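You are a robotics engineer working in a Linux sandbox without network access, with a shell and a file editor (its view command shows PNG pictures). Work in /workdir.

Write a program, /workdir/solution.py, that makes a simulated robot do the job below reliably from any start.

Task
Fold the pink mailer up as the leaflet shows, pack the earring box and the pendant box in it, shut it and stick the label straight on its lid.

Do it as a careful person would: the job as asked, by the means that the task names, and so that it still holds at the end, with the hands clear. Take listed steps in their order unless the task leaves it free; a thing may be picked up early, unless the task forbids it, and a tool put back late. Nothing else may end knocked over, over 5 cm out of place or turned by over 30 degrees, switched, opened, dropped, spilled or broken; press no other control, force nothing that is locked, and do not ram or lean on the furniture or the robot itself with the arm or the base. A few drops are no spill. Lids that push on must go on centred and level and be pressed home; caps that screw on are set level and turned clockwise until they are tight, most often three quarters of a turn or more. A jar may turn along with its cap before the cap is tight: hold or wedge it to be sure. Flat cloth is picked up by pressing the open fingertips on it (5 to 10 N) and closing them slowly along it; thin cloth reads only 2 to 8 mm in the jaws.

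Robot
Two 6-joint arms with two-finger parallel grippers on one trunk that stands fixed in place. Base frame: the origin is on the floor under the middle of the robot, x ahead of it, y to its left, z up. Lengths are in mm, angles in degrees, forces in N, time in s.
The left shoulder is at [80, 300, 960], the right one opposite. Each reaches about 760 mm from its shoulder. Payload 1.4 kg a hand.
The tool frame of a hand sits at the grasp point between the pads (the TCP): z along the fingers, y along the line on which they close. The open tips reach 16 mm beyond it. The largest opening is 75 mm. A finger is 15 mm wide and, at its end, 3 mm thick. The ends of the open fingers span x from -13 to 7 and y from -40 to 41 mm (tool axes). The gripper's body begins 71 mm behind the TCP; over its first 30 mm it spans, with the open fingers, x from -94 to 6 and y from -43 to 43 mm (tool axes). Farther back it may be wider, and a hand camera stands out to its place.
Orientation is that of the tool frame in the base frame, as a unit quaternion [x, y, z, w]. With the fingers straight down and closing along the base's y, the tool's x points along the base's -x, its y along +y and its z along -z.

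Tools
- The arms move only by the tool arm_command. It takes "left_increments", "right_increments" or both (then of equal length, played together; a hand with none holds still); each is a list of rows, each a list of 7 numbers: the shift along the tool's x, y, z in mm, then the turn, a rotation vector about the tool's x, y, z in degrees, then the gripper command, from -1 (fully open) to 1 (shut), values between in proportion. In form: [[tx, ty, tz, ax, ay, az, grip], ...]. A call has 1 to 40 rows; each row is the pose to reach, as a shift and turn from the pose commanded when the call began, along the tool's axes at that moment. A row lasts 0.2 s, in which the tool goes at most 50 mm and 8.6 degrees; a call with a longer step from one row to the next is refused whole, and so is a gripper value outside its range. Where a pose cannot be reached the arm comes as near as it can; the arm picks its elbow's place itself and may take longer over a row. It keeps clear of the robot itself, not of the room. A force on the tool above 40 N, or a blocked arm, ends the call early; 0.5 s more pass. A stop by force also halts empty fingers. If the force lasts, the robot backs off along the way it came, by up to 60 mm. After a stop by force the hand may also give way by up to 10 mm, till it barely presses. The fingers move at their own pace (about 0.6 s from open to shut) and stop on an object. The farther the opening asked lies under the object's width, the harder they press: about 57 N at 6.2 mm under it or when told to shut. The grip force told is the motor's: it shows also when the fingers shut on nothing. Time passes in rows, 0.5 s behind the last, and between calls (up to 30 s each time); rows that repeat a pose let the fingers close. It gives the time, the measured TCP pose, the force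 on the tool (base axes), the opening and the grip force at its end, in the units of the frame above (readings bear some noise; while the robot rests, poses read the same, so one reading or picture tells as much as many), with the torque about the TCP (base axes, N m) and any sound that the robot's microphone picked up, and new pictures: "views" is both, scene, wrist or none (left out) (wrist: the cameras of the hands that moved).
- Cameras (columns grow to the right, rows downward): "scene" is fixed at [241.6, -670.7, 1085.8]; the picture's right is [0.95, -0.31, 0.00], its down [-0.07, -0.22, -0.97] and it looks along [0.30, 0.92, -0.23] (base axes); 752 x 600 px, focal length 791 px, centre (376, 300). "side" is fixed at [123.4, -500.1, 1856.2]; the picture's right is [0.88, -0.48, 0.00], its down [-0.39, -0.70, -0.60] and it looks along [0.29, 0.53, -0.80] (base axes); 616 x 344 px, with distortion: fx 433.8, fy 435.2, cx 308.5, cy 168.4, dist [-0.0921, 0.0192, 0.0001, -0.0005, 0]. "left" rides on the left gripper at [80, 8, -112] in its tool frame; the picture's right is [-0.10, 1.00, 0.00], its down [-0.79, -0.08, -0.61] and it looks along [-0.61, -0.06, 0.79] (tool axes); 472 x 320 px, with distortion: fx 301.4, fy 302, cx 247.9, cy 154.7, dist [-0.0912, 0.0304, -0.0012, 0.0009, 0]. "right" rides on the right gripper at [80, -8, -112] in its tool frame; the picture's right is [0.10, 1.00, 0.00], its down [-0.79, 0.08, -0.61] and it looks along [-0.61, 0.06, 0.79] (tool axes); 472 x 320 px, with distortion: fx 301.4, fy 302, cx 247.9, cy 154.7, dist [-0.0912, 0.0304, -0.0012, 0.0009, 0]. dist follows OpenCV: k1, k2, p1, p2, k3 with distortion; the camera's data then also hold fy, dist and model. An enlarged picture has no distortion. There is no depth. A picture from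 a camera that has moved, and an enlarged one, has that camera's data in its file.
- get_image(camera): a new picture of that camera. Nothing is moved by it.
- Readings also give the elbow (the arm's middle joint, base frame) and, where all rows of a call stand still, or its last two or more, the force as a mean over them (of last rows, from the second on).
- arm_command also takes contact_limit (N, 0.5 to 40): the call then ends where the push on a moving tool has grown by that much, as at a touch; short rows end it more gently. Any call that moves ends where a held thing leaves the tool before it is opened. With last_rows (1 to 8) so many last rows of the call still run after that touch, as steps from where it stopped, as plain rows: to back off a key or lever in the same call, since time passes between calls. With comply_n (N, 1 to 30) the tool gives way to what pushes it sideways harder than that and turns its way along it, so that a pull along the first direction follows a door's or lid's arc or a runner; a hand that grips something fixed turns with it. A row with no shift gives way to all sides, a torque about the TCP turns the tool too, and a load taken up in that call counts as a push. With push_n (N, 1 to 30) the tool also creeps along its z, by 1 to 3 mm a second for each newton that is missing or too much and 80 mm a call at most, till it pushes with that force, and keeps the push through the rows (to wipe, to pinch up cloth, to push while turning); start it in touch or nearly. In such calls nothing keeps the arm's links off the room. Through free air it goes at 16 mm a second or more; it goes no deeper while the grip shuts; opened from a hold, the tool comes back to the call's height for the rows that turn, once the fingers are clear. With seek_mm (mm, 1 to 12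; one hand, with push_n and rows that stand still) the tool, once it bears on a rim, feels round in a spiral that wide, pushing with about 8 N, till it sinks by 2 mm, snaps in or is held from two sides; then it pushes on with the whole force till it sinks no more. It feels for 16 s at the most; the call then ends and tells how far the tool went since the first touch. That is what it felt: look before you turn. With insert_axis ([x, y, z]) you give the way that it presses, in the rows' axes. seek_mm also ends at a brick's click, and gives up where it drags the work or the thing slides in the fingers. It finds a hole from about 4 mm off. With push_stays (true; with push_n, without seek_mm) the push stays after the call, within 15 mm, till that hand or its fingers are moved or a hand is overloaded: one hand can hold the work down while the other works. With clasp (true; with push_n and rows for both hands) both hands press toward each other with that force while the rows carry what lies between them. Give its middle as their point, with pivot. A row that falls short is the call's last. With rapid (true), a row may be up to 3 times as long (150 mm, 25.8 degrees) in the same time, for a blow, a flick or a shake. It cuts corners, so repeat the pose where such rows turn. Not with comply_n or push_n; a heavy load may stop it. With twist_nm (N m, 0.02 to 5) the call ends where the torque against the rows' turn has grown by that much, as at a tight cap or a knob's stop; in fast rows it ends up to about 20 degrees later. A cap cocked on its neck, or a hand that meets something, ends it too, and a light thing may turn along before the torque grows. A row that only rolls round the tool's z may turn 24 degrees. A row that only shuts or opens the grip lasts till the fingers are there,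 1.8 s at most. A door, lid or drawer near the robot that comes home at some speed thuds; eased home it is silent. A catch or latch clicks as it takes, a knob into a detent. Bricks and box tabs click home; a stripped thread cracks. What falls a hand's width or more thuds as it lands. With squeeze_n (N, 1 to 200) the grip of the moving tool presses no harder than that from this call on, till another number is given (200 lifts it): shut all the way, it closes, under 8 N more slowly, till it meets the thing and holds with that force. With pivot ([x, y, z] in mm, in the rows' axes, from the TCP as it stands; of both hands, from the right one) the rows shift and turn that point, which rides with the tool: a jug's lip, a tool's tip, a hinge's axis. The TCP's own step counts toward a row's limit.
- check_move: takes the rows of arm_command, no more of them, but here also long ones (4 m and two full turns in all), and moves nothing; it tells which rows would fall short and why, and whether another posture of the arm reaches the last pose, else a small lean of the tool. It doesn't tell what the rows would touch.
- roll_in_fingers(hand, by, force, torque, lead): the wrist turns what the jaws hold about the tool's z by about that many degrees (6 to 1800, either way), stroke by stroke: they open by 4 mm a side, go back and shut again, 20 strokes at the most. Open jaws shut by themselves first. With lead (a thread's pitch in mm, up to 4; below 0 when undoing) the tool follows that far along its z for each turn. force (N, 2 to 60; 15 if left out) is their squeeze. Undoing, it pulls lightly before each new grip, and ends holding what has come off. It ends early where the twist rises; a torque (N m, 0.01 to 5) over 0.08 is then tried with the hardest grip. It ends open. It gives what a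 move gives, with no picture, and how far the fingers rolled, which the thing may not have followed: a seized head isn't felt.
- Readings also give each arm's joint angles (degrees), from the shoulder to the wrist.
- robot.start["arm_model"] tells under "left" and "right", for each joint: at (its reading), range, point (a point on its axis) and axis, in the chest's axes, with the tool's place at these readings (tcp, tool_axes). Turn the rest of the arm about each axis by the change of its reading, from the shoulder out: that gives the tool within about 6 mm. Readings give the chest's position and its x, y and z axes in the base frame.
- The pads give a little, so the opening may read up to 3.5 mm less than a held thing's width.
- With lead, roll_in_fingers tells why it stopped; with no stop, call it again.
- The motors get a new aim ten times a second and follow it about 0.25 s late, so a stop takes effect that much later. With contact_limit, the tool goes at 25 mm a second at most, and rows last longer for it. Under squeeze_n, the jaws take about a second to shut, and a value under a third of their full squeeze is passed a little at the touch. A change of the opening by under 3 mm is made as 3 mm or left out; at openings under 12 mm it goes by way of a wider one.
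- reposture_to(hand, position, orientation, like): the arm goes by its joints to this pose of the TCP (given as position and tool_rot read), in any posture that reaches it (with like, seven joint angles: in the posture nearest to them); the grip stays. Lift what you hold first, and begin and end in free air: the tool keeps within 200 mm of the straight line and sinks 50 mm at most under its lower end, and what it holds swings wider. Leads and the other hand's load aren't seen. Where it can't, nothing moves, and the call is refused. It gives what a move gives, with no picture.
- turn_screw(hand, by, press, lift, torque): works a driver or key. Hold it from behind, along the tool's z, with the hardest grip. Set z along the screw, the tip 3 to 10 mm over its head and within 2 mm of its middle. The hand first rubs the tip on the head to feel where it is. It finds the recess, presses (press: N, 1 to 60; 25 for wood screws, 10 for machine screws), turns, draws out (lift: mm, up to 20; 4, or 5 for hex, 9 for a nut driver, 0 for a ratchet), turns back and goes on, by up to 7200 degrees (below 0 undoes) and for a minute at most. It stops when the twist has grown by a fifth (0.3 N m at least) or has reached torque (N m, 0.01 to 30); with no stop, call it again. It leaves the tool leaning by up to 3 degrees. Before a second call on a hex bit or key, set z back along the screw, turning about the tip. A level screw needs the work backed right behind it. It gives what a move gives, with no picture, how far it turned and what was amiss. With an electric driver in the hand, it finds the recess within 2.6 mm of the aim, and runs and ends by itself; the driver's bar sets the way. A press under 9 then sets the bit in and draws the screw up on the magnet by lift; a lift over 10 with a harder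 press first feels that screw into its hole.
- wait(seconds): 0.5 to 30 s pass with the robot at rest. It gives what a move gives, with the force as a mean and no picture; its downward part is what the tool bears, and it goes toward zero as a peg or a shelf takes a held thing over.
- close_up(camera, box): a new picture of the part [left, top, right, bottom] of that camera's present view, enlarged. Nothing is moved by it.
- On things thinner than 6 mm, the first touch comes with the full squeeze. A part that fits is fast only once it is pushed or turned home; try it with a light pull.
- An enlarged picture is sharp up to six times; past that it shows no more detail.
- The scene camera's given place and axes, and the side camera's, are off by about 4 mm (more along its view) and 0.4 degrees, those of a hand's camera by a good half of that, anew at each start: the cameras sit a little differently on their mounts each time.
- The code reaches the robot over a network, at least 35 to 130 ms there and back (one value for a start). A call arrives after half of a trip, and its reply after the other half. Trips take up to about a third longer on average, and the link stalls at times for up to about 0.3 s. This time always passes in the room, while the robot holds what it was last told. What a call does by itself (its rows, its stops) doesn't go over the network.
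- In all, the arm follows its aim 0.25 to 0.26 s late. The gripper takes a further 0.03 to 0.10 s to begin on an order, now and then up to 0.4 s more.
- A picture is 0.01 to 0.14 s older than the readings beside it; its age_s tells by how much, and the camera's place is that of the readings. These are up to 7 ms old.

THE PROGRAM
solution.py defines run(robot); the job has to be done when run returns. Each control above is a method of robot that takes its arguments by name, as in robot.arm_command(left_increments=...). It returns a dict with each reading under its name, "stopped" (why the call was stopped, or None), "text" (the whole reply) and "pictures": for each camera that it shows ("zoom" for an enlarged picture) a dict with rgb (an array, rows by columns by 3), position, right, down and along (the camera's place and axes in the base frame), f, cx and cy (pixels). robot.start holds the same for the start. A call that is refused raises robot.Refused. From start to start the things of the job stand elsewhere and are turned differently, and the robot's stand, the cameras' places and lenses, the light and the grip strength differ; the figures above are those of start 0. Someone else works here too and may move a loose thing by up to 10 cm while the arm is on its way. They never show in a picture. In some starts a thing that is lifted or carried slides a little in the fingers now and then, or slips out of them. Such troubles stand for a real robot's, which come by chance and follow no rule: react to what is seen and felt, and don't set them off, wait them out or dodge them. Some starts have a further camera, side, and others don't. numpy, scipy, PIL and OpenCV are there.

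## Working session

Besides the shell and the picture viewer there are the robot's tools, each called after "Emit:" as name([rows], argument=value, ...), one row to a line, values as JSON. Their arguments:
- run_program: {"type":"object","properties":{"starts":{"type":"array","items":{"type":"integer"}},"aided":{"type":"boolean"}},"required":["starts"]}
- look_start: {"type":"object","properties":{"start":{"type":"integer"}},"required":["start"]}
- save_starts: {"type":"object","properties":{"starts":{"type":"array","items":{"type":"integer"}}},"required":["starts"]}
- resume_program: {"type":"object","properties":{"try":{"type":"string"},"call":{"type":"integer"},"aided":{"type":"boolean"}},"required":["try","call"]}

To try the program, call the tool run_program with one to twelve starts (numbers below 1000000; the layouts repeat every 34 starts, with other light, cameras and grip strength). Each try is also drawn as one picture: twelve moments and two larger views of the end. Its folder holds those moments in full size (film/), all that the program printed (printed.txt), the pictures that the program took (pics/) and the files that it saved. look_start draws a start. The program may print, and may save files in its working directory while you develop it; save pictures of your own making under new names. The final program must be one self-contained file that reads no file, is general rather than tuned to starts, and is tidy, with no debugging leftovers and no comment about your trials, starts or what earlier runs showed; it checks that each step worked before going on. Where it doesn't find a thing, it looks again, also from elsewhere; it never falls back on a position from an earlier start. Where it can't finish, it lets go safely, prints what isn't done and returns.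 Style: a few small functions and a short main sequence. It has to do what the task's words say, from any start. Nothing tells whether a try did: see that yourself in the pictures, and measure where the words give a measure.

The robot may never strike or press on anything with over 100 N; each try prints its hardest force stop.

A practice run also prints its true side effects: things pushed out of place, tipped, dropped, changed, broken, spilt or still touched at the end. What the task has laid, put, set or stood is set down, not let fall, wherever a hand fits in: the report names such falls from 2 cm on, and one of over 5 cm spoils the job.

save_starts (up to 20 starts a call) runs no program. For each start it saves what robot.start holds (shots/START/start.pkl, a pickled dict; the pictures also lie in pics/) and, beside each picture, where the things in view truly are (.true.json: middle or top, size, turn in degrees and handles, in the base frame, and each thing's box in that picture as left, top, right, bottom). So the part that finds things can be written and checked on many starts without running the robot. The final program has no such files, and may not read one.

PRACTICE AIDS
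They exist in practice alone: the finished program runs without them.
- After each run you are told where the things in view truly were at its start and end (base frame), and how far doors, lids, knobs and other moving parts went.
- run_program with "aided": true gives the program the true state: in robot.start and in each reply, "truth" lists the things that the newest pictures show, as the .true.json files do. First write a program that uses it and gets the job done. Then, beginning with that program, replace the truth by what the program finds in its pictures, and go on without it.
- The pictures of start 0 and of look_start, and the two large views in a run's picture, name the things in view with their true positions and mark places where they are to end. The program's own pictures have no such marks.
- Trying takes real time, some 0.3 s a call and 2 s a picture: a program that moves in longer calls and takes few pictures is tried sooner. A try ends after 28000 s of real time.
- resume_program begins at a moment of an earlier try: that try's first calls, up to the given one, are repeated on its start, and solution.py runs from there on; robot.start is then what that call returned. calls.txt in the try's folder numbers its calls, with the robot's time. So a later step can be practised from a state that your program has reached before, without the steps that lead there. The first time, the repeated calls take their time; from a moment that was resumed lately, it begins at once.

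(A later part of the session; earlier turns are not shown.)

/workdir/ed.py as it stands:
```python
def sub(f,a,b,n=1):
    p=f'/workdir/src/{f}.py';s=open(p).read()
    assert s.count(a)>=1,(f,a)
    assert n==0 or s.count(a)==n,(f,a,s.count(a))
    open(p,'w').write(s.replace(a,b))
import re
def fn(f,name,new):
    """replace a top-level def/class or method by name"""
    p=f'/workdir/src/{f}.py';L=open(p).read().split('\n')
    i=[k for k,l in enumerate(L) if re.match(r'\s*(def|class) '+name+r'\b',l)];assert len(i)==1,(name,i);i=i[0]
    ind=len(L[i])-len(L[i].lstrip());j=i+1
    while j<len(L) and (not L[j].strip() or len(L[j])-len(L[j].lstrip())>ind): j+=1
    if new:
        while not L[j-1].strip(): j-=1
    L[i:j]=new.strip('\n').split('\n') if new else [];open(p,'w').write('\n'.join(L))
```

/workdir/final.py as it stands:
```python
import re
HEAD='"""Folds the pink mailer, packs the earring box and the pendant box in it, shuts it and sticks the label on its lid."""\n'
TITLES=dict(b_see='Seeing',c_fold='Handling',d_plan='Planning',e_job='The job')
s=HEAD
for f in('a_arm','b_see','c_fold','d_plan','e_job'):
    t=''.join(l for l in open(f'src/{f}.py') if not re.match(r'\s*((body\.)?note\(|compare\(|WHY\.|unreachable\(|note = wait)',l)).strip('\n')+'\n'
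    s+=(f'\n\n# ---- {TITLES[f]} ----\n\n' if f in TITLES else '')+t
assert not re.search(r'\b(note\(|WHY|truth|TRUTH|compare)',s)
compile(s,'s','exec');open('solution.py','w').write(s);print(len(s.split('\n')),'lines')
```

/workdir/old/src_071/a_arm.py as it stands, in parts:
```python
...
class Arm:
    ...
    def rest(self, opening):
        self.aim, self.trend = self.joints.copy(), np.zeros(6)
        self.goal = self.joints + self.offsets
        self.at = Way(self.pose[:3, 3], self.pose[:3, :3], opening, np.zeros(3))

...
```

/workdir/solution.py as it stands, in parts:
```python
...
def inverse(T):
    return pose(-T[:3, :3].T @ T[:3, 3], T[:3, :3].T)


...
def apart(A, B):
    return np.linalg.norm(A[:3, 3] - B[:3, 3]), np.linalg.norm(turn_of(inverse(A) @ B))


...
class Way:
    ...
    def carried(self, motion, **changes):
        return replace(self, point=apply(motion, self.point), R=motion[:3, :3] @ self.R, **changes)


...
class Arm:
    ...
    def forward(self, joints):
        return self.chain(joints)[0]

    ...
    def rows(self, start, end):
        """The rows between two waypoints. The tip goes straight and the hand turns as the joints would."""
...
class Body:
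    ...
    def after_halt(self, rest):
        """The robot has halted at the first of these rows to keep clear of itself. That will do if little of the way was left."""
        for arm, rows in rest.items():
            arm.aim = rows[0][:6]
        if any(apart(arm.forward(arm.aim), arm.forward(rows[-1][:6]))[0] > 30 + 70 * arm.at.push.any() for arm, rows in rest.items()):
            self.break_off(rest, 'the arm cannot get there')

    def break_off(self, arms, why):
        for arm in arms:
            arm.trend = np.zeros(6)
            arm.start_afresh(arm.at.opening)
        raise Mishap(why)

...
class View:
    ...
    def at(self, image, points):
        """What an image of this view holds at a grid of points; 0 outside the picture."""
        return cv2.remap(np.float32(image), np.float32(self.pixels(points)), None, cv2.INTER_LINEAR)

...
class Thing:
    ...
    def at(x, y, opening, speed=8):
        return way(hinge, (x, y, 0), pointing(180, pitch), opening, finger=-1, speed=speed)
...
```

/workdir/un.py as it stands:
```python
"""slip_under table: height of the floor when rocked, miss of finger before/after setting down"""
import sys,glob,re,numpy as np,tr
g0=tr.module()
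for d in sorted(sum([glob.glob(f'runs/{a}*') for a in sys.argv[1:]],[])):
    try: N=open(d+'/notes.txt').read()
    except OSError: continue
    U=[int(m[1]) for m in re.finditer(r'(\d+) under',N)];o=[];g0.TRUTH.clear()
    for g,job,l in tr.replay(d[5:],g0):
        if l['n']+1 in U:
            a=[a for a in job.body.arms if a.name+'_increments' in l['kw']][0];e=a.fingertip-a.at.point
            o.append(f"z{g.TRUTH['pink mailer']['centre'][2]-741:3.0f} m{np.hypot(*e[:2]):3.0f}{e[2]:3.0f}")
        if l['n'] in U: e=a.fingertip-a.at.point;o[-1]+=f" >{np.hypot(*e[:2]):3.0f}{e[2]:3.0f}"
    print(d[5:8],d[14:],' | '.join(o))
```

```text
truly, at the start (base frame, mm): pink mailer middle [392.0, -101.0, 741.0], turned -83.0 degrees; earring box middle [623.0, 63.0, 749.0], turned 89.0 degrees; pink mailer inside top [396.0, -101.0, 742.0], turned -83.0 degrees; pendant box middle [550.0, 187.0, 749.0], turned 33.0 degrees; label middle [464.0, -368.0, 802.0], turned -80.0 degrees; pink mailer left inner wall middle [372.0, 70.0, 741.0], turned to -0.0 degrees (shut 90.0, open 0.0); pink mailer left wall top middle [376.0, 39.0, 741.0], turned to -0.0 degrees (shut 90.0, open 0.0); pink mailer left front ear middle [303.0, -10.0, 741.0], turned to -0.0 degrees (shut 90.0, open 0.0); pink mailer left outer wall middle [379.0, 8.0, 741.0], turned to -0.0 degrees (shut 90.0, open 0.0); pink mailer left back ear middle [458.0, 8.0, 741.0], turned to 0.0 degrees (shut 90.0, open 0.0); pink mailer right front ear middle [326.0, -210.0, 741.0], turned to -0.0 degrees (shut 90.0, open 0.0); pink mailer front wall middle [313.0, -111.0, 741.0], turned to 0.0 degrees (shut 90.0, open 0.0); pink mailer right outer wall middle [405.0, -210.0, 741.0], turned to -0.0 degrees (shut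 90.0, open 0.0); pink mailer right wall top middle [409.0, -241.0, 741.0], turned to -0.0 degrees (shut 90.0, open 0.0); pink mailer right inner wall middle [413.0, -272.0, 741.0], turned to -0.0 degrees (shut 90.0, open 0.0); daisy clay bead middle [385.0, 270.0, 748.0], turned -90.0 degrees
truly, at the end (base frame, mm): pink mailer middle [437.0, 11.0, 741.0], turned -74.0 degrees; earring box middle [431.0, 47.0, 751.0], turned 104.0 degrees; pink mailer inside top [441.0, 12.0, 742.0], turned -74.0 degrees; pendant box middle [444.0, -16.0, 751.0], turned 105.0 degrees; label middle [441.0, -10.0, 798.0], turned -73.0 degrees; daisy clay bead middle [385.0, 270.0, 748.0], turned -90.0 degrees; brass spacer bead middle [385.0, 330.0, 744.0], turned -90.0 degrees; white clay bead middle [455.0, 270.0, 745.0], turned -90.0 degrees; pink clay bead middle [455.0, 330.0, 746.0], turned -90.0 degrees; pink mailer left wall top middle [416.0, 87.0, 799.0], turned to 89.0 degrees (shut 90.0, open 0.0); pen finial middle [375.0, 400.0, 747.0], turned -90.0 degrees; pink mailer left outer wall middle [415.0, 89.0, 770.0], turned to 89.5 degrees (shut 90.0, open 0.0); pink mailer right front ear middle [431.0, -73.0, 769.0], turned to 89.4 degrees (shut 90.0, open 0.0); pink mailer right wall top middle [459.0, -65.0, 799.0], turned to 89.4 degrees (shut 90.0, open 0.0); pink mailer left front ear middle [388.0, 79.0, 769.0], turned to 89.4 degrees (shut 90.0, open 0.0); pink mailer left inner wall middle [416.0, 84.0, 771.0], turned to 90.3 degrees (shut 90.0, open 0.0)
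truly, parts that move: pink mailer left inner wall turns from 90 (shut) to 0 (open) degrees: -0 at the start, -0 to 101.1 on the way, 90.3 at the end; pink mailer left wall top turns from 90 (shut) to 0 (open) degrees: -0 at the start, -0 to 103 on the way, 89 at the end; pink mailer left front ear turns from 90 (shut) to 0 (open) degrees: -0 at the start, -78.8 to 172.1 on the way, 89.4 at the end; pink mailer left outer wall turns from 90 (shut) to 0 (open) degrees: -0 at the start, -0.4 to 90.4 on the way, 89.5 at the end; pink mailer left back ear turns from 90 (shut) to 0 (open) degrees: 0 at the start, -1.2 to 172 on the way, 89.5 at the end; pink mailer right front ear turns from 90 (shut) to 0 (open) degrees: -0 at the start, -78.8 to 172.1 on the way, 89.4 at the end; pink mailer front wall turns from 90 (shut) to 0 (open) degrees: 0 at the start, 0 to 164 on the way, 89.4 at the end; pink mailer right outer wall turns from 90 (shut) to 0 (open) degrees: -0 at the start, -0.1 to 90.4 on the way, 89.5 at the end
The mailer is folded, packed, shut and labelled.

start 335: the program ran to its end; ended at 1039 s after 398 calls; force stops 0; side effects: none; picture: runs/130_start335/film.png
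truly, at the start (base frame, mm): pink mailer middle [480.0, 143.0, 741.0], turned -84.0 degrees; earring box middle [500.0, 354.0, 751.0], turned -122.0 degrees; pink mailer inside top [484.0, 144.0, 742.0], turned -84.0 degrees; pendant box middle [628.0, 347.0, 749.0], turned -169.0 degrees; label middle [713.0, -234.0, 802.0], turned -120.0 degrees; pink mailer left front ear middle [391.0, 234.0, 741.0], turned to -0.0 degrees (shut 90.0, open 0.0); pink mailer left wall top middle [464.0, 284.0, 741.0], turned to -0.0 degrees (shut 90.0, open 0.0); pink mailer left inner wall middle [460.0, 314.0, 741.0], turned to -0.0 degrees (shut 90.0, open 0.0); pink mailer left outer wall middle [467.0, 253.0, 741.0], turned to -0.0 degrees (shut 90.0, open 0.0); pink mailer right front ear middle [413.0, 34.0, 741.0], turned to -0.0 degrees (shut 90.0, open 0.0); pink mailer front wall middle [401.0, 134.0, 741.0], turned to -0.0 degrees (shut 90.0, open 0.0); pink mailer left back ear middle [546.0, 252.0, 741.0], turned to 0.0 degrees (shut 90.0, open 0.0); pink mailer right wall top middle [496.0, 3.0, 741.0], turned to 0.0 degrees (shut 90.0, open 0.0); pink mailer right inner wall middle [499.0, -28.0, 741.0], turned to 0.0 degrees (shut 90.0, open 0.0); daisy clay bead middle [535.0, 420.0, 748.0], turned -90.0 degrees; pink mailer right outer wall middle [492.0, 34.0, 741.0], turned to -0.0 degrees (shut 90.0, open 0.0)
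truly, at the end (base frame, mm): pink mailer middle [476.0, -1.0, 741.0], turned -64.0 degrees; earring box middle [461.0, 33.0, 751.0], turned -65.0 degrees; pendant box middle [489.0, -25.0, 751.0], turned -66.0 degrees; label middle [490.0, -23.0, 798.0], turned -64.0 degrees; pink mailer left wall top middle [441.0, 70.0, 799.0], turned to 89.1 degrees (shut 90.0, open 0.0); pink mailer left outer wall middle [441.0, 72.0, 770.0], turned to 89.5 degrees (shut 90.0, open 0.0); pink mailer left back ear middle [467.0, 82.0, 768.0], turned to 89.5 degrees (shut 90.0, open 0.0); pink mailer left inner wall middle [443.0, 67.0, 771.0], turned to 90.1 degrees (shut 90.0, open 0.0); pink mailer left lid wing middle [444.0, 64.0, 775.0], turned to 90.7 degrees (shut 90.0, open 0.0); pink mailer right front ear middle [484.0, -84.0, 769.0], turned to 89.4 degrees (shut 90.0, open 0.0); pink mailer left front ear middle [415.0, 57.0, 769.0], turned to 89.4 degrees (shut 90.0, open 0.0); pink mailer right wall top middle [510.0, -72.0, 799.0], turned to 88.9 degrees (shut 90.0, open 0.0); black clay slug middle [535.0, -370.0, 747.0], turned -90.0 degrees; pink mailer right outer wall middle [511.0, -74.0, 770.0], turned to 89.5 degrees (shut 90.0, open 0.0); pink mailer right lid wing middle [508.0, -66.0, 775.0], turned to 89.0 degrees (shut 90.0, open 0.0); pink mailer right inner wall middle [509.0, -69.0, 771.0], turned to 90.4 degrees (shut 90.0, open 0.0)
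truly, parts that move: pink mailer left front ear turns from 90 (shut) to 0 (open) degrees: -0 at the start, -74.6 to 172.1 on the way, 89.4 at the end; pink mailer left wall top turns from 90 (shut) to 0 (open) degrees: -0 at the start, -0.1 to 103.3 on the way, 89.1 at the end; pink mailer left inner wall turns from 90 (shut) to 0 (open) degrees: -0 at the start, -0 to 104.8 on the way, 90.1 at the end; pink mailer left outer wall turns from 90 (shut) to 0 (open) degrees: -0 at the start, -0 to 90.4 on the way, 89.5 at the end; pink mailer right front ear turns from 90 (shut) to 0 (open) degrees: -0 at the start, -74.6 to 172.1 on the way, 89.4 at the end; pink mailer front wall turns from 90 (shut) to 0 (open) degrees: -0 at the start, -0 to 162.5 on the way, 89.4 at the end; pink mailer left back ear turns from 90 (shut) to 0 (open) degrees: 0 at the start, 0 to 172 on the way, 89.5 at the end; pink mailer right wall top turns from 90 (shut) to 0 (open) degrees: 0 at the start, 0 to 101.1 on the way, 88.9 at the end
The mailer is folded, packed, shut and labelled.

start 336: the program ran to its end; ended at 1130 s after 438 calls; force stops 0; side effects: none; picture: runs/130_start336/film.png
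truly, at the start (base frame, mm): pink mailer middle [523.0, -67.0, 741.0], turned 62.0 degrees; earring box middle [315.0, 206.0, 749.0], turned 134.0 degrees; pink mailer inside top [519.0, -65.0, 742.0], turned 62.0 degrees; pendant box middle [408.0, 213.0, 749.0], turned -4.0 degrees; label middle [315.0, -288.0, 802.0], turned -97.0 degrees; label stand middle [317.0, -289.0, 771.0], turned -97.0 degrees; pink mailer tuck flap middle [317.0, 45.0, 741.0], turned to -0.0 degrees (shut 90.0, open 0.0); pink mailer left lid wing middle [338.0, -73.0, 741.0], turned to 0.0 degrees (shut 90.0, open 0.0); pink mailer left back ear middle [406.0, -118.0, 741.0], turned to 0.0 degrees (shut 90.0, open 0.0); pink mailer lid middle [383.0, 9.0, 741.0], turned to -0.0 degrees (shut 90.0, open 0.0); pink mailer left inner wall middle [441.0, -218.0, 741.0], turned to -0.0 degrees (shut 90.0, open 0.0); pink mailer left wall top middle [456.0, -191.0, 741.0], turned to -0.0 degrees (shut 90.0, open 0.0); pink mailer right lid wing middle [427.0, 92.0, 741.0], turned to 0.0 degrees (shut 90.0, open 0.0); pink mailer left outer wall middle [471.0, -163.0, 741.0], turned to -0.0 degrees (shut 90.0, open 0.0); pink mailer back wall middle [452.0, -29.0, 741.0], turned to -0.0 degrees (shut 90.0, open 0.0); pink mailer right back ear middle [502.0, 59.0, 741.0], turned to 0.0 degrees (shut 90.0, open 0.0)
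truly, at the end (base frame, mm): pink mailer middle [389.0, 56.0, 741.0], turned -100.0 degrees; earring box middle [396.0, 91.0, 751.0], turned 170.0 degrees; pink mailer inside top [393.0, 55.0, 742.0], turned -100.0 degrees; pendant box middle [383.0, 25.0, 751.0], turned -103.0 degrees; label middle [386.0, 36.0, 799.0], turned -99.0 degrees; label stand middle [317.0, -289.0, 771.0], turned -97.0 degrees; daisy clay bead middle [385.0, 320.0, 748.0], turned -90.0 degrees; brass spacer bead middle [385.0, 380.0, 744.0], turned -90.0 degrees; pink mailer right wall top middle [375.0, -22.0, 799.0], turned to 92.2 degrees (shut 90.0, open 0.0); pink mailer left wall top middle [403.0, 133.0, 799.0], turned to 89.6 degrees (shut 90.0, open 0.0); pink mailer left front ear middle [374.0, 138.0, 769.0], turned to 89.4 degrees (shut 90.0, open 0.0); white clay bead middle [455.0, 320.0, 745.0], turned -90.0 degrees; pink mailer right front ear middle [346.0, -16.0, 769.0], turned to 89.4 degrees (shut 90.0, open 0.0); pink mailer right outer wall middle [374.0, -24.0, 770.0], turned to 89.5 degrees (shut 90.0, open 0.0); pink mailer right inner wall middle [375.0, -19.0, 771.0], turned to 87.1 degrees (shut 90.0, open 0.0); pink mailer right lid wing middle [376.0, -15.0, 775.0], turned to 90.6 degrees (shut 90.0, open 0.0)
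truly, parts that move: pink mailer tuck flap turns from 90 (shut) to 0 (open) degrees: -0 at the start, -0.2 to 127 on the way, 88.4 at the end; pink mailer left lid wing turns from 90 (shut) to 0 (open) degrees: 0 at the start, 0 to 172.1 on the way, 89 at the end; pink mailer left back ear turns from 90 (shut) to 0 (open) degrees: 0 at the start, -0.9 to 172 on the way, 89.5 at the end; pink mailer lid turns from 90 (shut) to 0 (open) degrees: -0 at the start, -35.6 to 91.3 on the way, 91.2 at the end; pink mailer left inner wall turns from 90 (shut) to 0 (open) degrees: -0 at the start, -0 to 103.2 on the way, 89.7 at the end; pink mailer left wall top turns from 90 (shut) to 0 (open) degrees: -0 at the start, -0 to 103 on the way, 89.6 at the end; pink mailer right lid wing turns from 90 (shut) to 0 (open) degrees: 0 at the start, 0 to 172 on the way, 90.6 at the end; pink mailer left outer wall turns from 90 (shut) to 0 (open) degrees: -0 at the start, -0.1 to 90.4 on the way, 89.5 at the end
put the pendant box aside: the left fingers stand 36.0 mm apart
stick the label on: the arm cannot get there
The mailer is folded, packed, shut and labelled.

start 337: the program ran to its end; ended at 992 s after 382 calls; force stops 0; side effects: none; picture: runs/130_start337/film.png
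truly, at the start (base frame, mm): pink mailer middle [380.0, 211.0, 741.0], turned -128.0 degrees; earring box middle [524.0, 407.0, 749.0], turned 10.0 degrees; pink mailer inside top [383.0, 208.0, 742.0], turned -128.0 degrees; pendant box middle [601.0, 287.0, 749.0], turned 117.0 degrees; label middle [553.0, -107.0, 802.0], turned -121.0 degrees; pink mailer right inner wall middle [275.0, 75.0, 741.0], turned to -0.0 degrees (shut 90.0, open 0.0); pink mailer right wall top middle [293.0, 99.0, 741.0], turned to -0.0 degrees (shut 90.0, open 0.0); pink mailer right outer wall middle [313.0, 124.0, 741.0], turned to -0.0 degrees (shut 90.0, open 0.0); pink mailer right back ear middle [380.0, 83.0, 741.0], turned to 0.0 degrees (shut 90.0, open 0.0); pink mailer right lid wing middle [449.0, 38.0, 741.0], turned to 0.0 degrees (shut 90.0, open 0.0); pink mailer right front ear middle [257.0, 179.0, 741.0], turned to -0.0 degrees (shut 90.0, open 0.0); pink mailer front wall middle [317.0, 260.0, 741.0], turned to 0.0 degrees (shut 90.0, open 0.0); pink mailer left front ear middle [380.0, 338.0, 741.0], turned to -0.0 degrees (shut 90.0, open 0.0); pink mailer back wall middle [443.0, 162.0, 741.0], turned to -0.0 degrees (shut 90.0, open 0.0); pink mailer left outer wall middle [448.0, 298.0, 741.0], turned to -0.0 degrees (shut 90.0, open 0.0); pink mailer lid middle [506.0, 113.0, 741.0], turned to -0.0 degrees (shut 90.0, open 0.0)
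truly, at the end (base frame, mm): pink mailer middle [392.0, 61.0, 741.0], turned -78.0 degrees; earring box middle [389.0, 97.0, 751.0], turned 12.0 degrees; pink mailer inside top [396.0, 61.0, 742.0], turned -78.0 degrees; pendant box middle [404.0, 30.0, 751.0], turned 99.0 degrees; label middle [402.0, 35.0, 798.0], turned -78.0 degrees; pink mailer left wall top middle [376.0, 138.0, 799.0], turned to 88.6 degrees (shut 90.0, open 0.0); pink mailer right wall top middle [409.0, -16.0, 799.0], turned to 88.5 degrees (shut 90.0, open 0.0); black clay slug middle [385.0, -320.0, 747.0], turned -90.0 degrees; pink mailer left outer wall middle [376.0, 140.0, 770.0], turned to 89.5 degrees (shut 90.0, open 0.0); pink mailer right front ear middle [380.0, -22.0, 769.0], turned to 89.4 degrees (shut 90.0, open 0.0); pink mailer left front ear middle [348.0, 131.0, 769.0], turned to 89.4 degrees (shut 90.0, open 0.0); pink mailer left inner wall middle [377.0, 135.0, 771.0], turned to 90.6 degrees (shut 90.0, open 0.0); pink mailer left lid wing middle [377.0, 131.0, 775.0], turned to 90.7 degrees (shut 90.0, open 0.0); pink mailer left back ear middle [404.0, 143.0, 768.0], turned to 89.5 degrees (shut 90.0, open 0.0); pink mailer right outer wall middle [409.0, -19.0, 770.0], turned to 89.5 degrees (shut 90.0, open 0.0); pink mailer right lid wing middle [408.0, -11.0, 775.0], turned to 89.0 degrees (shut 90.0, open 0.0)
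truly, parts that move: pink mailer right inner wall turns from 90 (shut) to 0 (open) degrees: -0 at the start, -0 to 104 on the way, 90.8 at the end; pink mailer right wall top turns from 90 (shut) to 0 (open) degrees: -0 at the start, -0 to 103 on the way, 88.5 at the end; pink mailer right outer wall turns from 90 (shut) to 0 (open) degrees: -0 at the start, -2.2 to 90.4 on the way, 89.5 at the end; pink mailer right back ear turns from 90 (shut) to 0 (open) degrees: 0 at the start, -0.8 to 172 on the way, 89.5 at the end; pink mailer right lid wing turns from 90 (shut) to 0 (open) degrees: 0 at the start, 0 to 172.1 on the way, 89 at the end; pink mailer right front ear turns from 90 (shut) to 0 (open) degrees: -0 at the start, -78 to 172.1 on the way, 89.4 at the end; pink mailer front wall turns from 90 (shut) to 0 (open) degrees: 0 at the start, 0 to 163.8 on the way, 89.3 at the end; pink mailer left front ear turns from 90 (shut) to 0 (open) degrees: -0 at the start, -78 to 172.1 on the way, 89.4 at the end
put the earring box aside: the left fingers stand 0.0 mm apart
The mailer is folded, packed, shut and labelled.
```

```bash
cd /workdir && python - <<'EOF'
import glob,cv2,numpy as np
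I=[]
for s in range(326,338):
    f=sorted(glob.glob(f'runs/130_start{s}/pics/*_right.png'))[-1]
    im=cv2.imread(f)[:230,130:];cv2.putText(im,str(s),(4,18),0,.6,(0,255,255),2);I.append(im)
cv2.imwrite('v/a.png',np.vstack([np.hstack(I[i:i+4]) for i in range(0,12,4)]))
L=[l.split() for l in open('runs/130_start336/calls.txt') if l[0].isdigit()]
print(' '.join(('\n%s PIC'%l[0] if l[3]=='get_image' else '%.1f'%(float(l[1])-float(p[1]))) for p,l in zip(L[-50:],L[-49:])))
EOF
```

```text
3.4 2.3 1.7 2.0 2.4 2.4 2.8 2.4 2.1 2.6 2.7 4.6 3.9 
403 PIC 
404 PIC 
405 PIC 6.5 
407 PIC 6.1 2.1 2.9 3.1 2.8 
413 PIC 5.1 2.5 4.0 6.0 2.7 5.0 2.8 1.4 5.6 5.3 0.9 1.6 4.7 1.8 2.0 5.5 3.4 0.9 4.2 
433 PIC 
434 PIC 
435 PIC 4.6 
437 PIC 3.7
```

View /workdir/v/a.png

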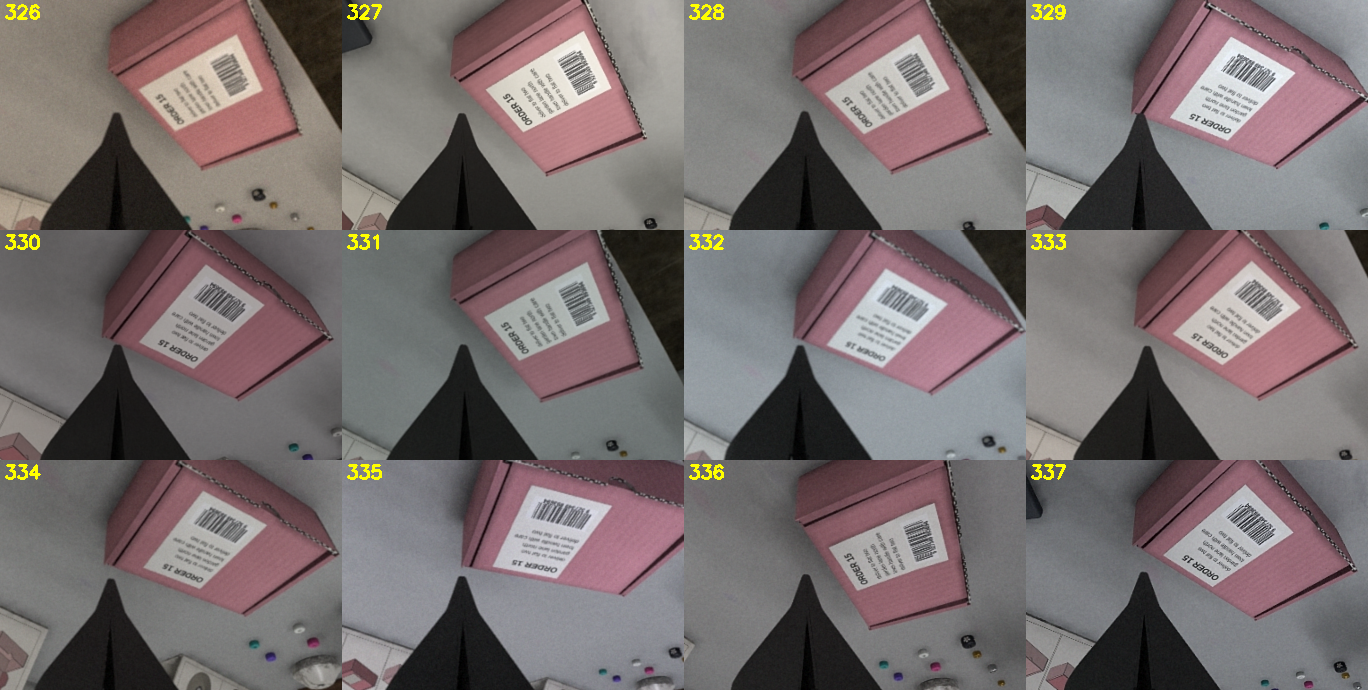

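View /workdir/runs/130_start336/film.png

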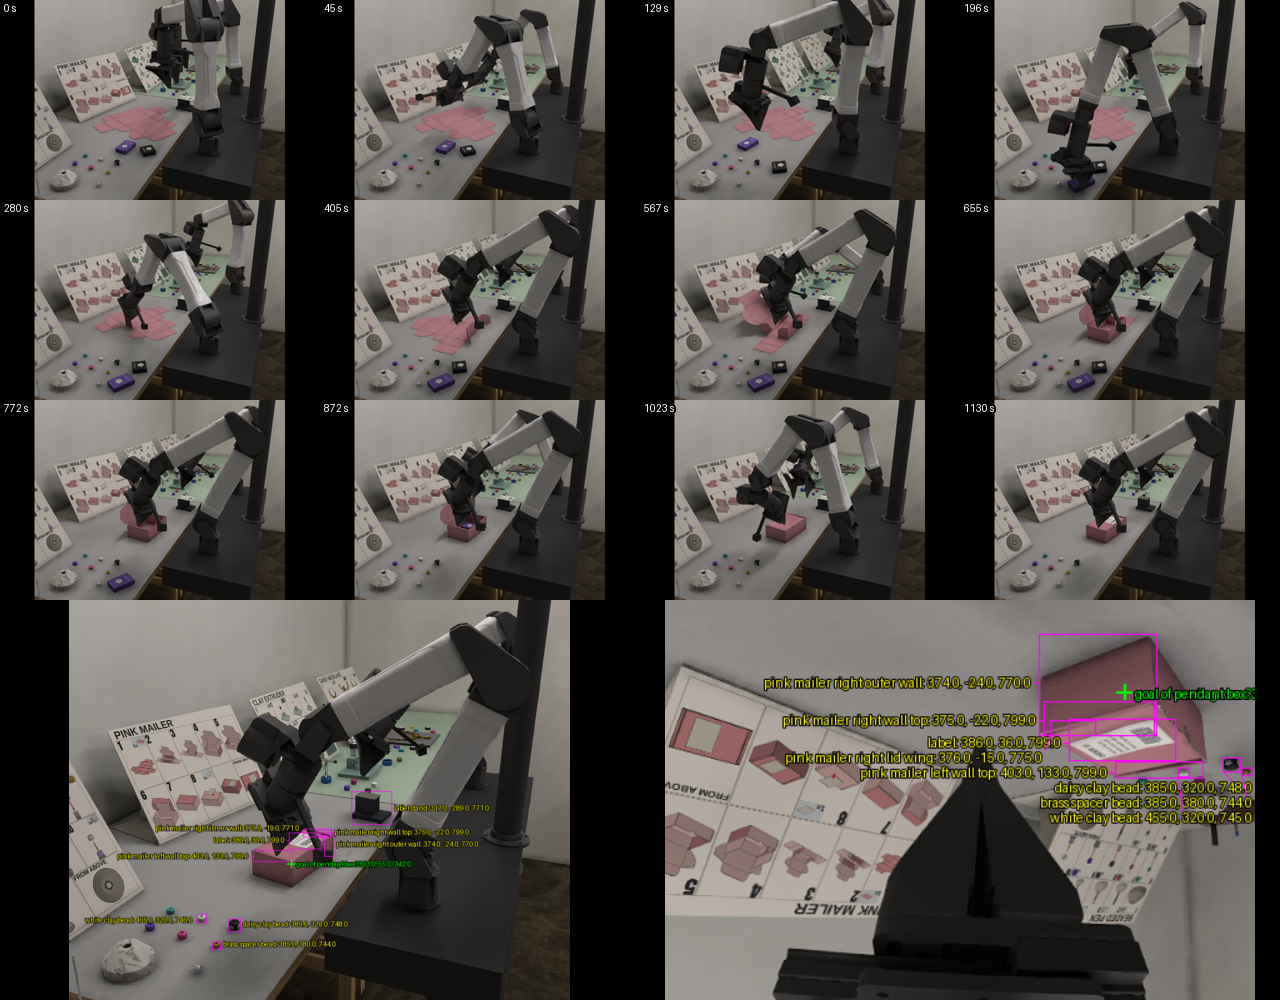

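```bash
cd /workdir && python - <<'EOF'
from ed import *
sub('a_arm','''        if any(apart(arm.forward(arm.aim), arm.forward(rows[-1][:6]))[0] > 30 + 70 * arm.at.push.any() for arm, rows in rest.items()):
            self.break_off(rest, 'the arm cannot get there')
''','''        for arm, rows in rest.items():
            reached, meant, pushing = arm.forward(arm.aim), arm.forward(rows[-1][:6]), arm.at.push.any()
            if apart(reached, meant)[0] > (100 if pushing else 30):
                self.break_off(rest, 'the arm cannot get there')
            if not pushing:
                arm.at = arm.at.carried(reached @ inverse(meant))
''')
EOF
python final.py && cp solution.py final_131.py && rm -rf src_131 && cp -r src src_131; python un.py 2>&1 | tail -3; grep -n "#" solution.py
```

```text
1542 lines
354:# ---- Seeing ----
704:# ---- Handling ----
964:    if np.linalg.norm(body.lag(arm)[:2]) > 10:  # the crease is wedged between the fingers
1030:# ---- Planning ----
1037:GUARD = np.array([189, 0, 865])  # the robot halts a command that takes a ball's middle behind and below this
1038:GIVE = 2.5  # mm by which the command lies beyond the arm for each newton of push
1203:# ---- The job ----
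```

Emit:
run_program(starts=[336,338,339,340,341,342,343,344,345,346,347,348])

```text
start 336: the program ran to its end; ended at 1043 s after 400 calls; force stops 0; side effects: none; picture: runs/131_start336/film.png
truly, at the start (base frame, mm): pink mailer middle [523.0, -67.0, 741.0], turned 62.0 degrees; earring box middle [315.0, 206.0, 749.0], turned 134.0 degrees; pink mailer inside top [519.0, -65.0, 742.0], turned 62.0 degrees; pendant box middle [408.0, 213.0, 749.0], turned -4.0 degrees; label middle [315.0, -288.0, 802.0], turned -97.0 degrees; label stand middle [317.0, -289.0, 771.0], turned -97.0 degrees; pink mailer tuck flap middle [317.0, 45.0, 741.0], turned to -0.0 degrees (shut 90.0, open 0.0); pink mailer left lid wing middle [338.0, -73.0, 741.0], turned to 0.0 degrees (shut 90.0, open 0.0); pink mailer left back ear middle [406.0, -118.0, 741.0], turned to 0.0 degrees (shut 90.0, open 0.0); pink mailer lid middle [383.0, 9.0, 741.0], turned to -0.0 degrees (shut 90.0, open 0.0); pink mailer left inner wall middle [441.0, -218.0, 741.0], turned to -0.0 degrees (shut 90.0, open 0.0); pink mailer left wall top middle [456.0, -191.0, 741.0], turned to -0.0 degrees (shut 90.0, open 0.0); pink mailer right lid wing middle [427.0, 92.0, 741.0], turned to 0.0 degrees (shut 90.0, open 0.0); pink mailer left outer wall middle [471.0, -163.0, 741.0], turned to -0.0 degrees (shut 90.0, open 0.0); pink mailer back wall middle [452.0, -29.0, 741.0], turned to -0.0 degrees (shut 90.0, open 0.0); pink mailer right back ear middle [502.0, 59.0, 741.0], turned to 0.0 degrees (shut 90.0, open 0.0)
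truly, at the end (base frame, mm): pink mailer middle [416.0, 64.0, 741.0], turned -79.0 degrees; earring box middle [409.0, 106.0, 751.0], turned 100.0 degrees; pink mailer inside top [420.0, 65.0, 742.0], turned -79.0 degrees; pendant box middle [422.0, 37.0, 751.0], turned 101.0 degrees; label middle [421.0, 42.0, 798.0], turned -78.0 degrees; daisy clay bead middle [385.0, 320.0, 748.0], turned -90.0 degrees; label stand middle [317.0, -289.0, 771.0], turned -97.0 degrees; brass spacer bead middle [385.0, 380.0, 744.0], turned -90.0 degrees; white clay bead middle [455.0, 320.0, 745.0], turned -90.0 degrees; pink mailer left wall top middle [401.0, 142.0, 799.0], turned to 88.6 degrees (shut 90.0, open 0.0); pink clay bead middle [455.0, 380.0, 746.0], turned -90.0 degrees; pen finial middle [375.0, 450.0, 747.0], turned -90.0 degrees; pink mailer right wall top middle [431.0, -13.0, 799.0], turned to 87.9 degrees (shut 90.0, open 0.0); pink mailer left front ear middle [373.0, 136.0, 769.0], turned to 89.4 degrees (shut 90.0, open 0.0); pink mailer left outer wall middle [401.0, 144.0, 770.0], turned to 89.5 degrees (shut 90.0, open 0.0); pink mailer right front ear middle [402.0, -18.0, 769.0], turned to 89.4 degrees (shut 90.0, open 0.0)
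truly, parts that move: pink mailer tuck flap turns from 90 (shut) to 0 (open) degrees: -0 at the start, -0.6 to 130.7 on the way, 88.1 at the end; pink mailer left lid wing turns from 90 (shut) to 0 (open) degrees: 0 at the start, 0 to 172 on the way, 90.6 at the end; pink mailer left back ear turns from 90 (shut) to 0 (open) degrees: 0 at the start, -1 to 172 on the way, 89.5 at the end; pink mailer lid turns from 90 (shut) to 0 (open) degrees: -0 at the start, -33.9 to 91.5 on the way, 91.5 at the end; pink mailer left inner wall turns from 90 (shut) to 0 (open) degrees: -0 at the start, -0 to 103.6 on the way, 90.7 at the end; pink mailer left wall top turns from 90 (shut) to 0 (open) degrees: -0 at the start, -0 to 102.9 on the way, 88.6 at the end; pink mailer right lid wing turns from 90 (shut) to 0 (open) degrees: 0 at the start, 0 to 172 on the way, 89 at the end; pink mailer left outer wall turns from 90 (shut) to 0 (open) degrees: -0 at the start, -0.6 to 90.4 on the way, 89.5 at the end
put the earring box aside: the left fingers stand 37.0 mm apart
The mailer is folded, packed, shut and labelled.

start 338: the program ran to its end; ended at 904 s after 353 calls; force stops 0; side effects: none; picture: runs/131_start338/film.png
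truly, at the start (base frame, mm): pink mailer middle [452.0, 24.0, 741.0], turned -75.0 degrees; earring box middle [407.0, 331.0, 749.0], turned 74.0 degrees; pink mailer inside top [456.0, 25.0, 742.0], turned -75.0 degrees; pendant box middle [512.0, 278.0, 749.0], turned 46.0 degrees; label middle [621.0, -153.0, 802.0], turned -105.0 degrees; pink mailer right front ear middle [402.0, -94.0, 741.0], turned to -0.0 degrees (shut 90.0, open 0.0); pink mailer front wall middle [375.0, 3.0, 741.0], turned to 0.0 degrees (shut 90.0, open 0.0); pink mailer left inner wall middle [408.0, 190.0, 741.0], turned to -0.0 degrees (shut 90.0, open 0.0); pink mailer left wall top middle [416.0, 160.0, 741.0], turned to -0.0 degrees (shut 90.0, open 0.0); pink mailer right outer wall middle [480.0, -83.0, 741.0], turned to -0.0 degrees (shut 90.0, open 0.0); pink mailer left front ear middle [351.0, 101.0, 741.0], turned to -0.0 degrees (shut 90.0, open 0.0); pink mailer left outer wall middle [424.0, 130.0, 741.0], turned to -0.0 degrees (shut 90.0, open 0.0); pink mailer right wall top middle [488.0, -113.0, 741.0], turned to -0.0 degrees (shut 90.0, open 0.0); pink mailer right inner wall middle [496.0, -143.0, 741.0], turned to -0.0 degrees (shut 90.0, open 0.0); pink mailer left back ear middle [502.0, 141.0, 741.0], turned to 0.0 degrees (shut 90.0, open 0.0); pink mailer right back ear middle [554.0, -54.0, 741.0], turned to 0.0 degrees (shut 90.0, open 0.0)
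truly, at the end (base frame, mm): pink mailer middle [427.0, 19.0, 741.0], turned -78.0 degrees; earring box middle [424.0, 57.0, 751.0], turned 102.0 degrees; pink mailer inside top [431.0, 20.0, 742.0], turned -78.0 degrees; pendant box middle [436.0, -10.0, 751.0], turned 98.0 degrees; label middle [435.0, -6.0, 798.0], turned -78.0 degrees; pink mailer left wall top middle [411.0, 97.0, 799.0], turned to 87.5 degrees (shut 90.0, open 0.0); pink mailer left outer wall middle [410.0, 99.0, 770.0], turned to 89.5 degrees (shut 90.0, open 0.0); pink mailer right wall top middle [444.0, -58.0, 799.0], turned to 89.7 degrees (shut 90.0, open 0.0); pink mailer left front ear middle [382.0, 90.0, 769.0], turned to 89.4 degrees (shut 90.0, open 0.0); pink mailer right front ear middle [415.0, -63.0, 769.0], turned to 89.4 degrees (shut 90.0, open 0.0); pink mailer left inner wall middle [411.0, 94.0, 771.0], turned to 91.8 degrees (shut 90.0, open 0.0); pink mailer left lid wing middle [412.0, 90.0, 775.0], turned to 90.9 degrees (shut 90.0, open 0.0); pink mailer left back ear middle [438.0, 102.0, 768.0], turned to 89.5 degrees (shut 90.0, open 0.0); black clay slug middle [435.0, -370.0, 747.0], turned -90.0 degrees; pink mailer right outer wall middle [444.0, -60.0, 770.0], turned to 89.5 degrees (shut 90.0, open 0.0); pink mailer right lid wing middle [442.0, -52.0, 775.0], turned to 89.0 degrees (shut 90.0, open 0.0)
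truly, parts that move: pink mailer right front ear turns from 90 (shut) to 0 (open) degrees: -0 at the start, -78.1 to 172.1 on the way, 89.4 at the end; pink mailer front wall turns from 90 (shut) to 0 (open) degrees: 0 at the start, 0 to 163.8 on the way, 89.3 at the end; pink mailer left inner wall turns from 90 (shut) to 0 (open) degrees: -0 at the start, -0 to 105 on the way, 91.8 at the end; pink mailer left wall top turns from 90 (shut) to 0 (open) degrees: -0 at the start, -0 to 102.5 on the way, 87.5 at the end; pink mailer right outer wall turns from 90 (shut) to 0 (open) degrees: -0 at the start, -0 to 90.4 on the way, 89.5 at the end; pink mailer left front ear turns from 90 (shut) to 0 (open) degrees: -0 at the start, -78.1 to 172.1 on the way, 89.4 at the end; pink mailer left outer wall turns from 90 (shut) to 0 (open) degrees: -0 at the start, -0.5 to 90.4 on the way, 89.5 at the end; pink mailer right wall top turns from 90 (shut) to 0 (open) degrees: -0 at the start, -0 to 101 on the way, 89.7 at the end
The mailer is folded, packed, shut and labelled.

start 339: the program ran to its end; ended at 1032 s after 409 calls; force stops 0; side effects: none; picture: runs/131_start339/film.png
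truly, at the start (base frame, mm): pink mailer middle [355.0, -1.0, 741.0], turned -83.0 degrees; earring box middle [501.0, 211.0, 749.0], turned 154.0 degrees; pink mailer inside top [359.0, 0.0, 742.0], turned -83.0 degrees; pendant box middle [242.0, 188.0, 749.0], turned 52.0 degrees; label middle [467.0, -319.0, 802.0], turned -57.0 degrees; pink mailer right inner wall middle [375.0, -172.0, 741.0], turned to -0.0 degrees (shut 90.0, open 0.0); pink mailer right wall top middle [372.0, -141.0, 741.0], turned to -0.0 degrees (shut 90.0, open 0.0); pink mailer right outer wall middle [368.0, -110.0, 741.0], turned to -0.0 degrees (shut 90.0, open 0.0); pink mailer right front ear middle [289.0, -110.0, 741.0], turned to -0.0 degrees (shut 90.0, open 0.0); pink mailer right back ear middle [445.0, -92.0, 741.0], turned to 0.0 degrees (shut 90.0, open 0.0); label stand middle [469.0, -318.0, 771.0], turned -57.0 degrees; pink mailer front wall middle [276.0, -10.0, 741.0], turned to 0.0 degrees (shut 90.0, open 0.0); pink mailer left inner wall middle [335.0, 170.0, 741.0], turned to -0.0 degrees (shut 90.0, open 0.0); pink mailer left wall top middle [338.0, 139.0, 741.0], turned to -0.0 degrees (shut 90.0, open 0.0); pink mailer back wall middle [435.0, 9.0, 741.0], turned to -0.0 degrees (shut 90.0, open 0.0); pink mailer left outer wall middle [342.0, 108.0, 741.0], turned to -0.0 degrees (shut 90.0, open 0.0)
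truly, at the end (base frame, mm): pink mailer middle [397.0, -37.0, 741.0], turned -76.0 degrees; earring box middle [387.0, 0.0, 751.0], turned -77.0 degrees; pink mailer inside top [401.0, -36.0, 742.0], turned -76.0 degrees; pendant box middle [398.0, -67.0, 751.0], turned 100.0 degrees; label middle [408.0, -57.0, 798.0], turned -76.0 degrees; daisy clay bead middle [335.0, 320.0, 748.0], turned -90.0 degrees; pink mailer left wall top middle [378.0, 40.0, 799.0], turned to 88.5 degrees (shut 90.0, open 0.0); white clay bead middle [405.0, 320.0, 745.0], turned -90.0 degrees; label stand middle [468.0, -318.0, 771.0], turned -57.0 degrees; pink mailer left outer wall middle [378.0, 42.0, 770.0], turned to 89.5 degrees (shut 90.0, open 0.0); pink mailer right wall top middle [415.0, -113.0, 799.0], turned to 88.0 degrees (shut 90.0, open 0.0); pink mailer right front ear middle [387.0, -120.0, 769.0], turned to 89.4 degrees (shut 90.0, open 0.0); pink mailer left front ear middle [350.0, 33.0, 769.0], turned to 89.4 degrees (shut 90.0, open 0.0); pink mailer left inner wall middle [379.0, 37.0, 771.0], turned to 90.7 degrees (shut 90.0, open 0.0); pink mailer left lid wing middle [380.0, 33.0, 775.0], turned to 90.2 degrees (shut 90.0, open 0.0); pink mailer left back ear middle [406.0, 46.0, 768.0], turned to 89.5 degrees (shut 90.0, open 0.0)
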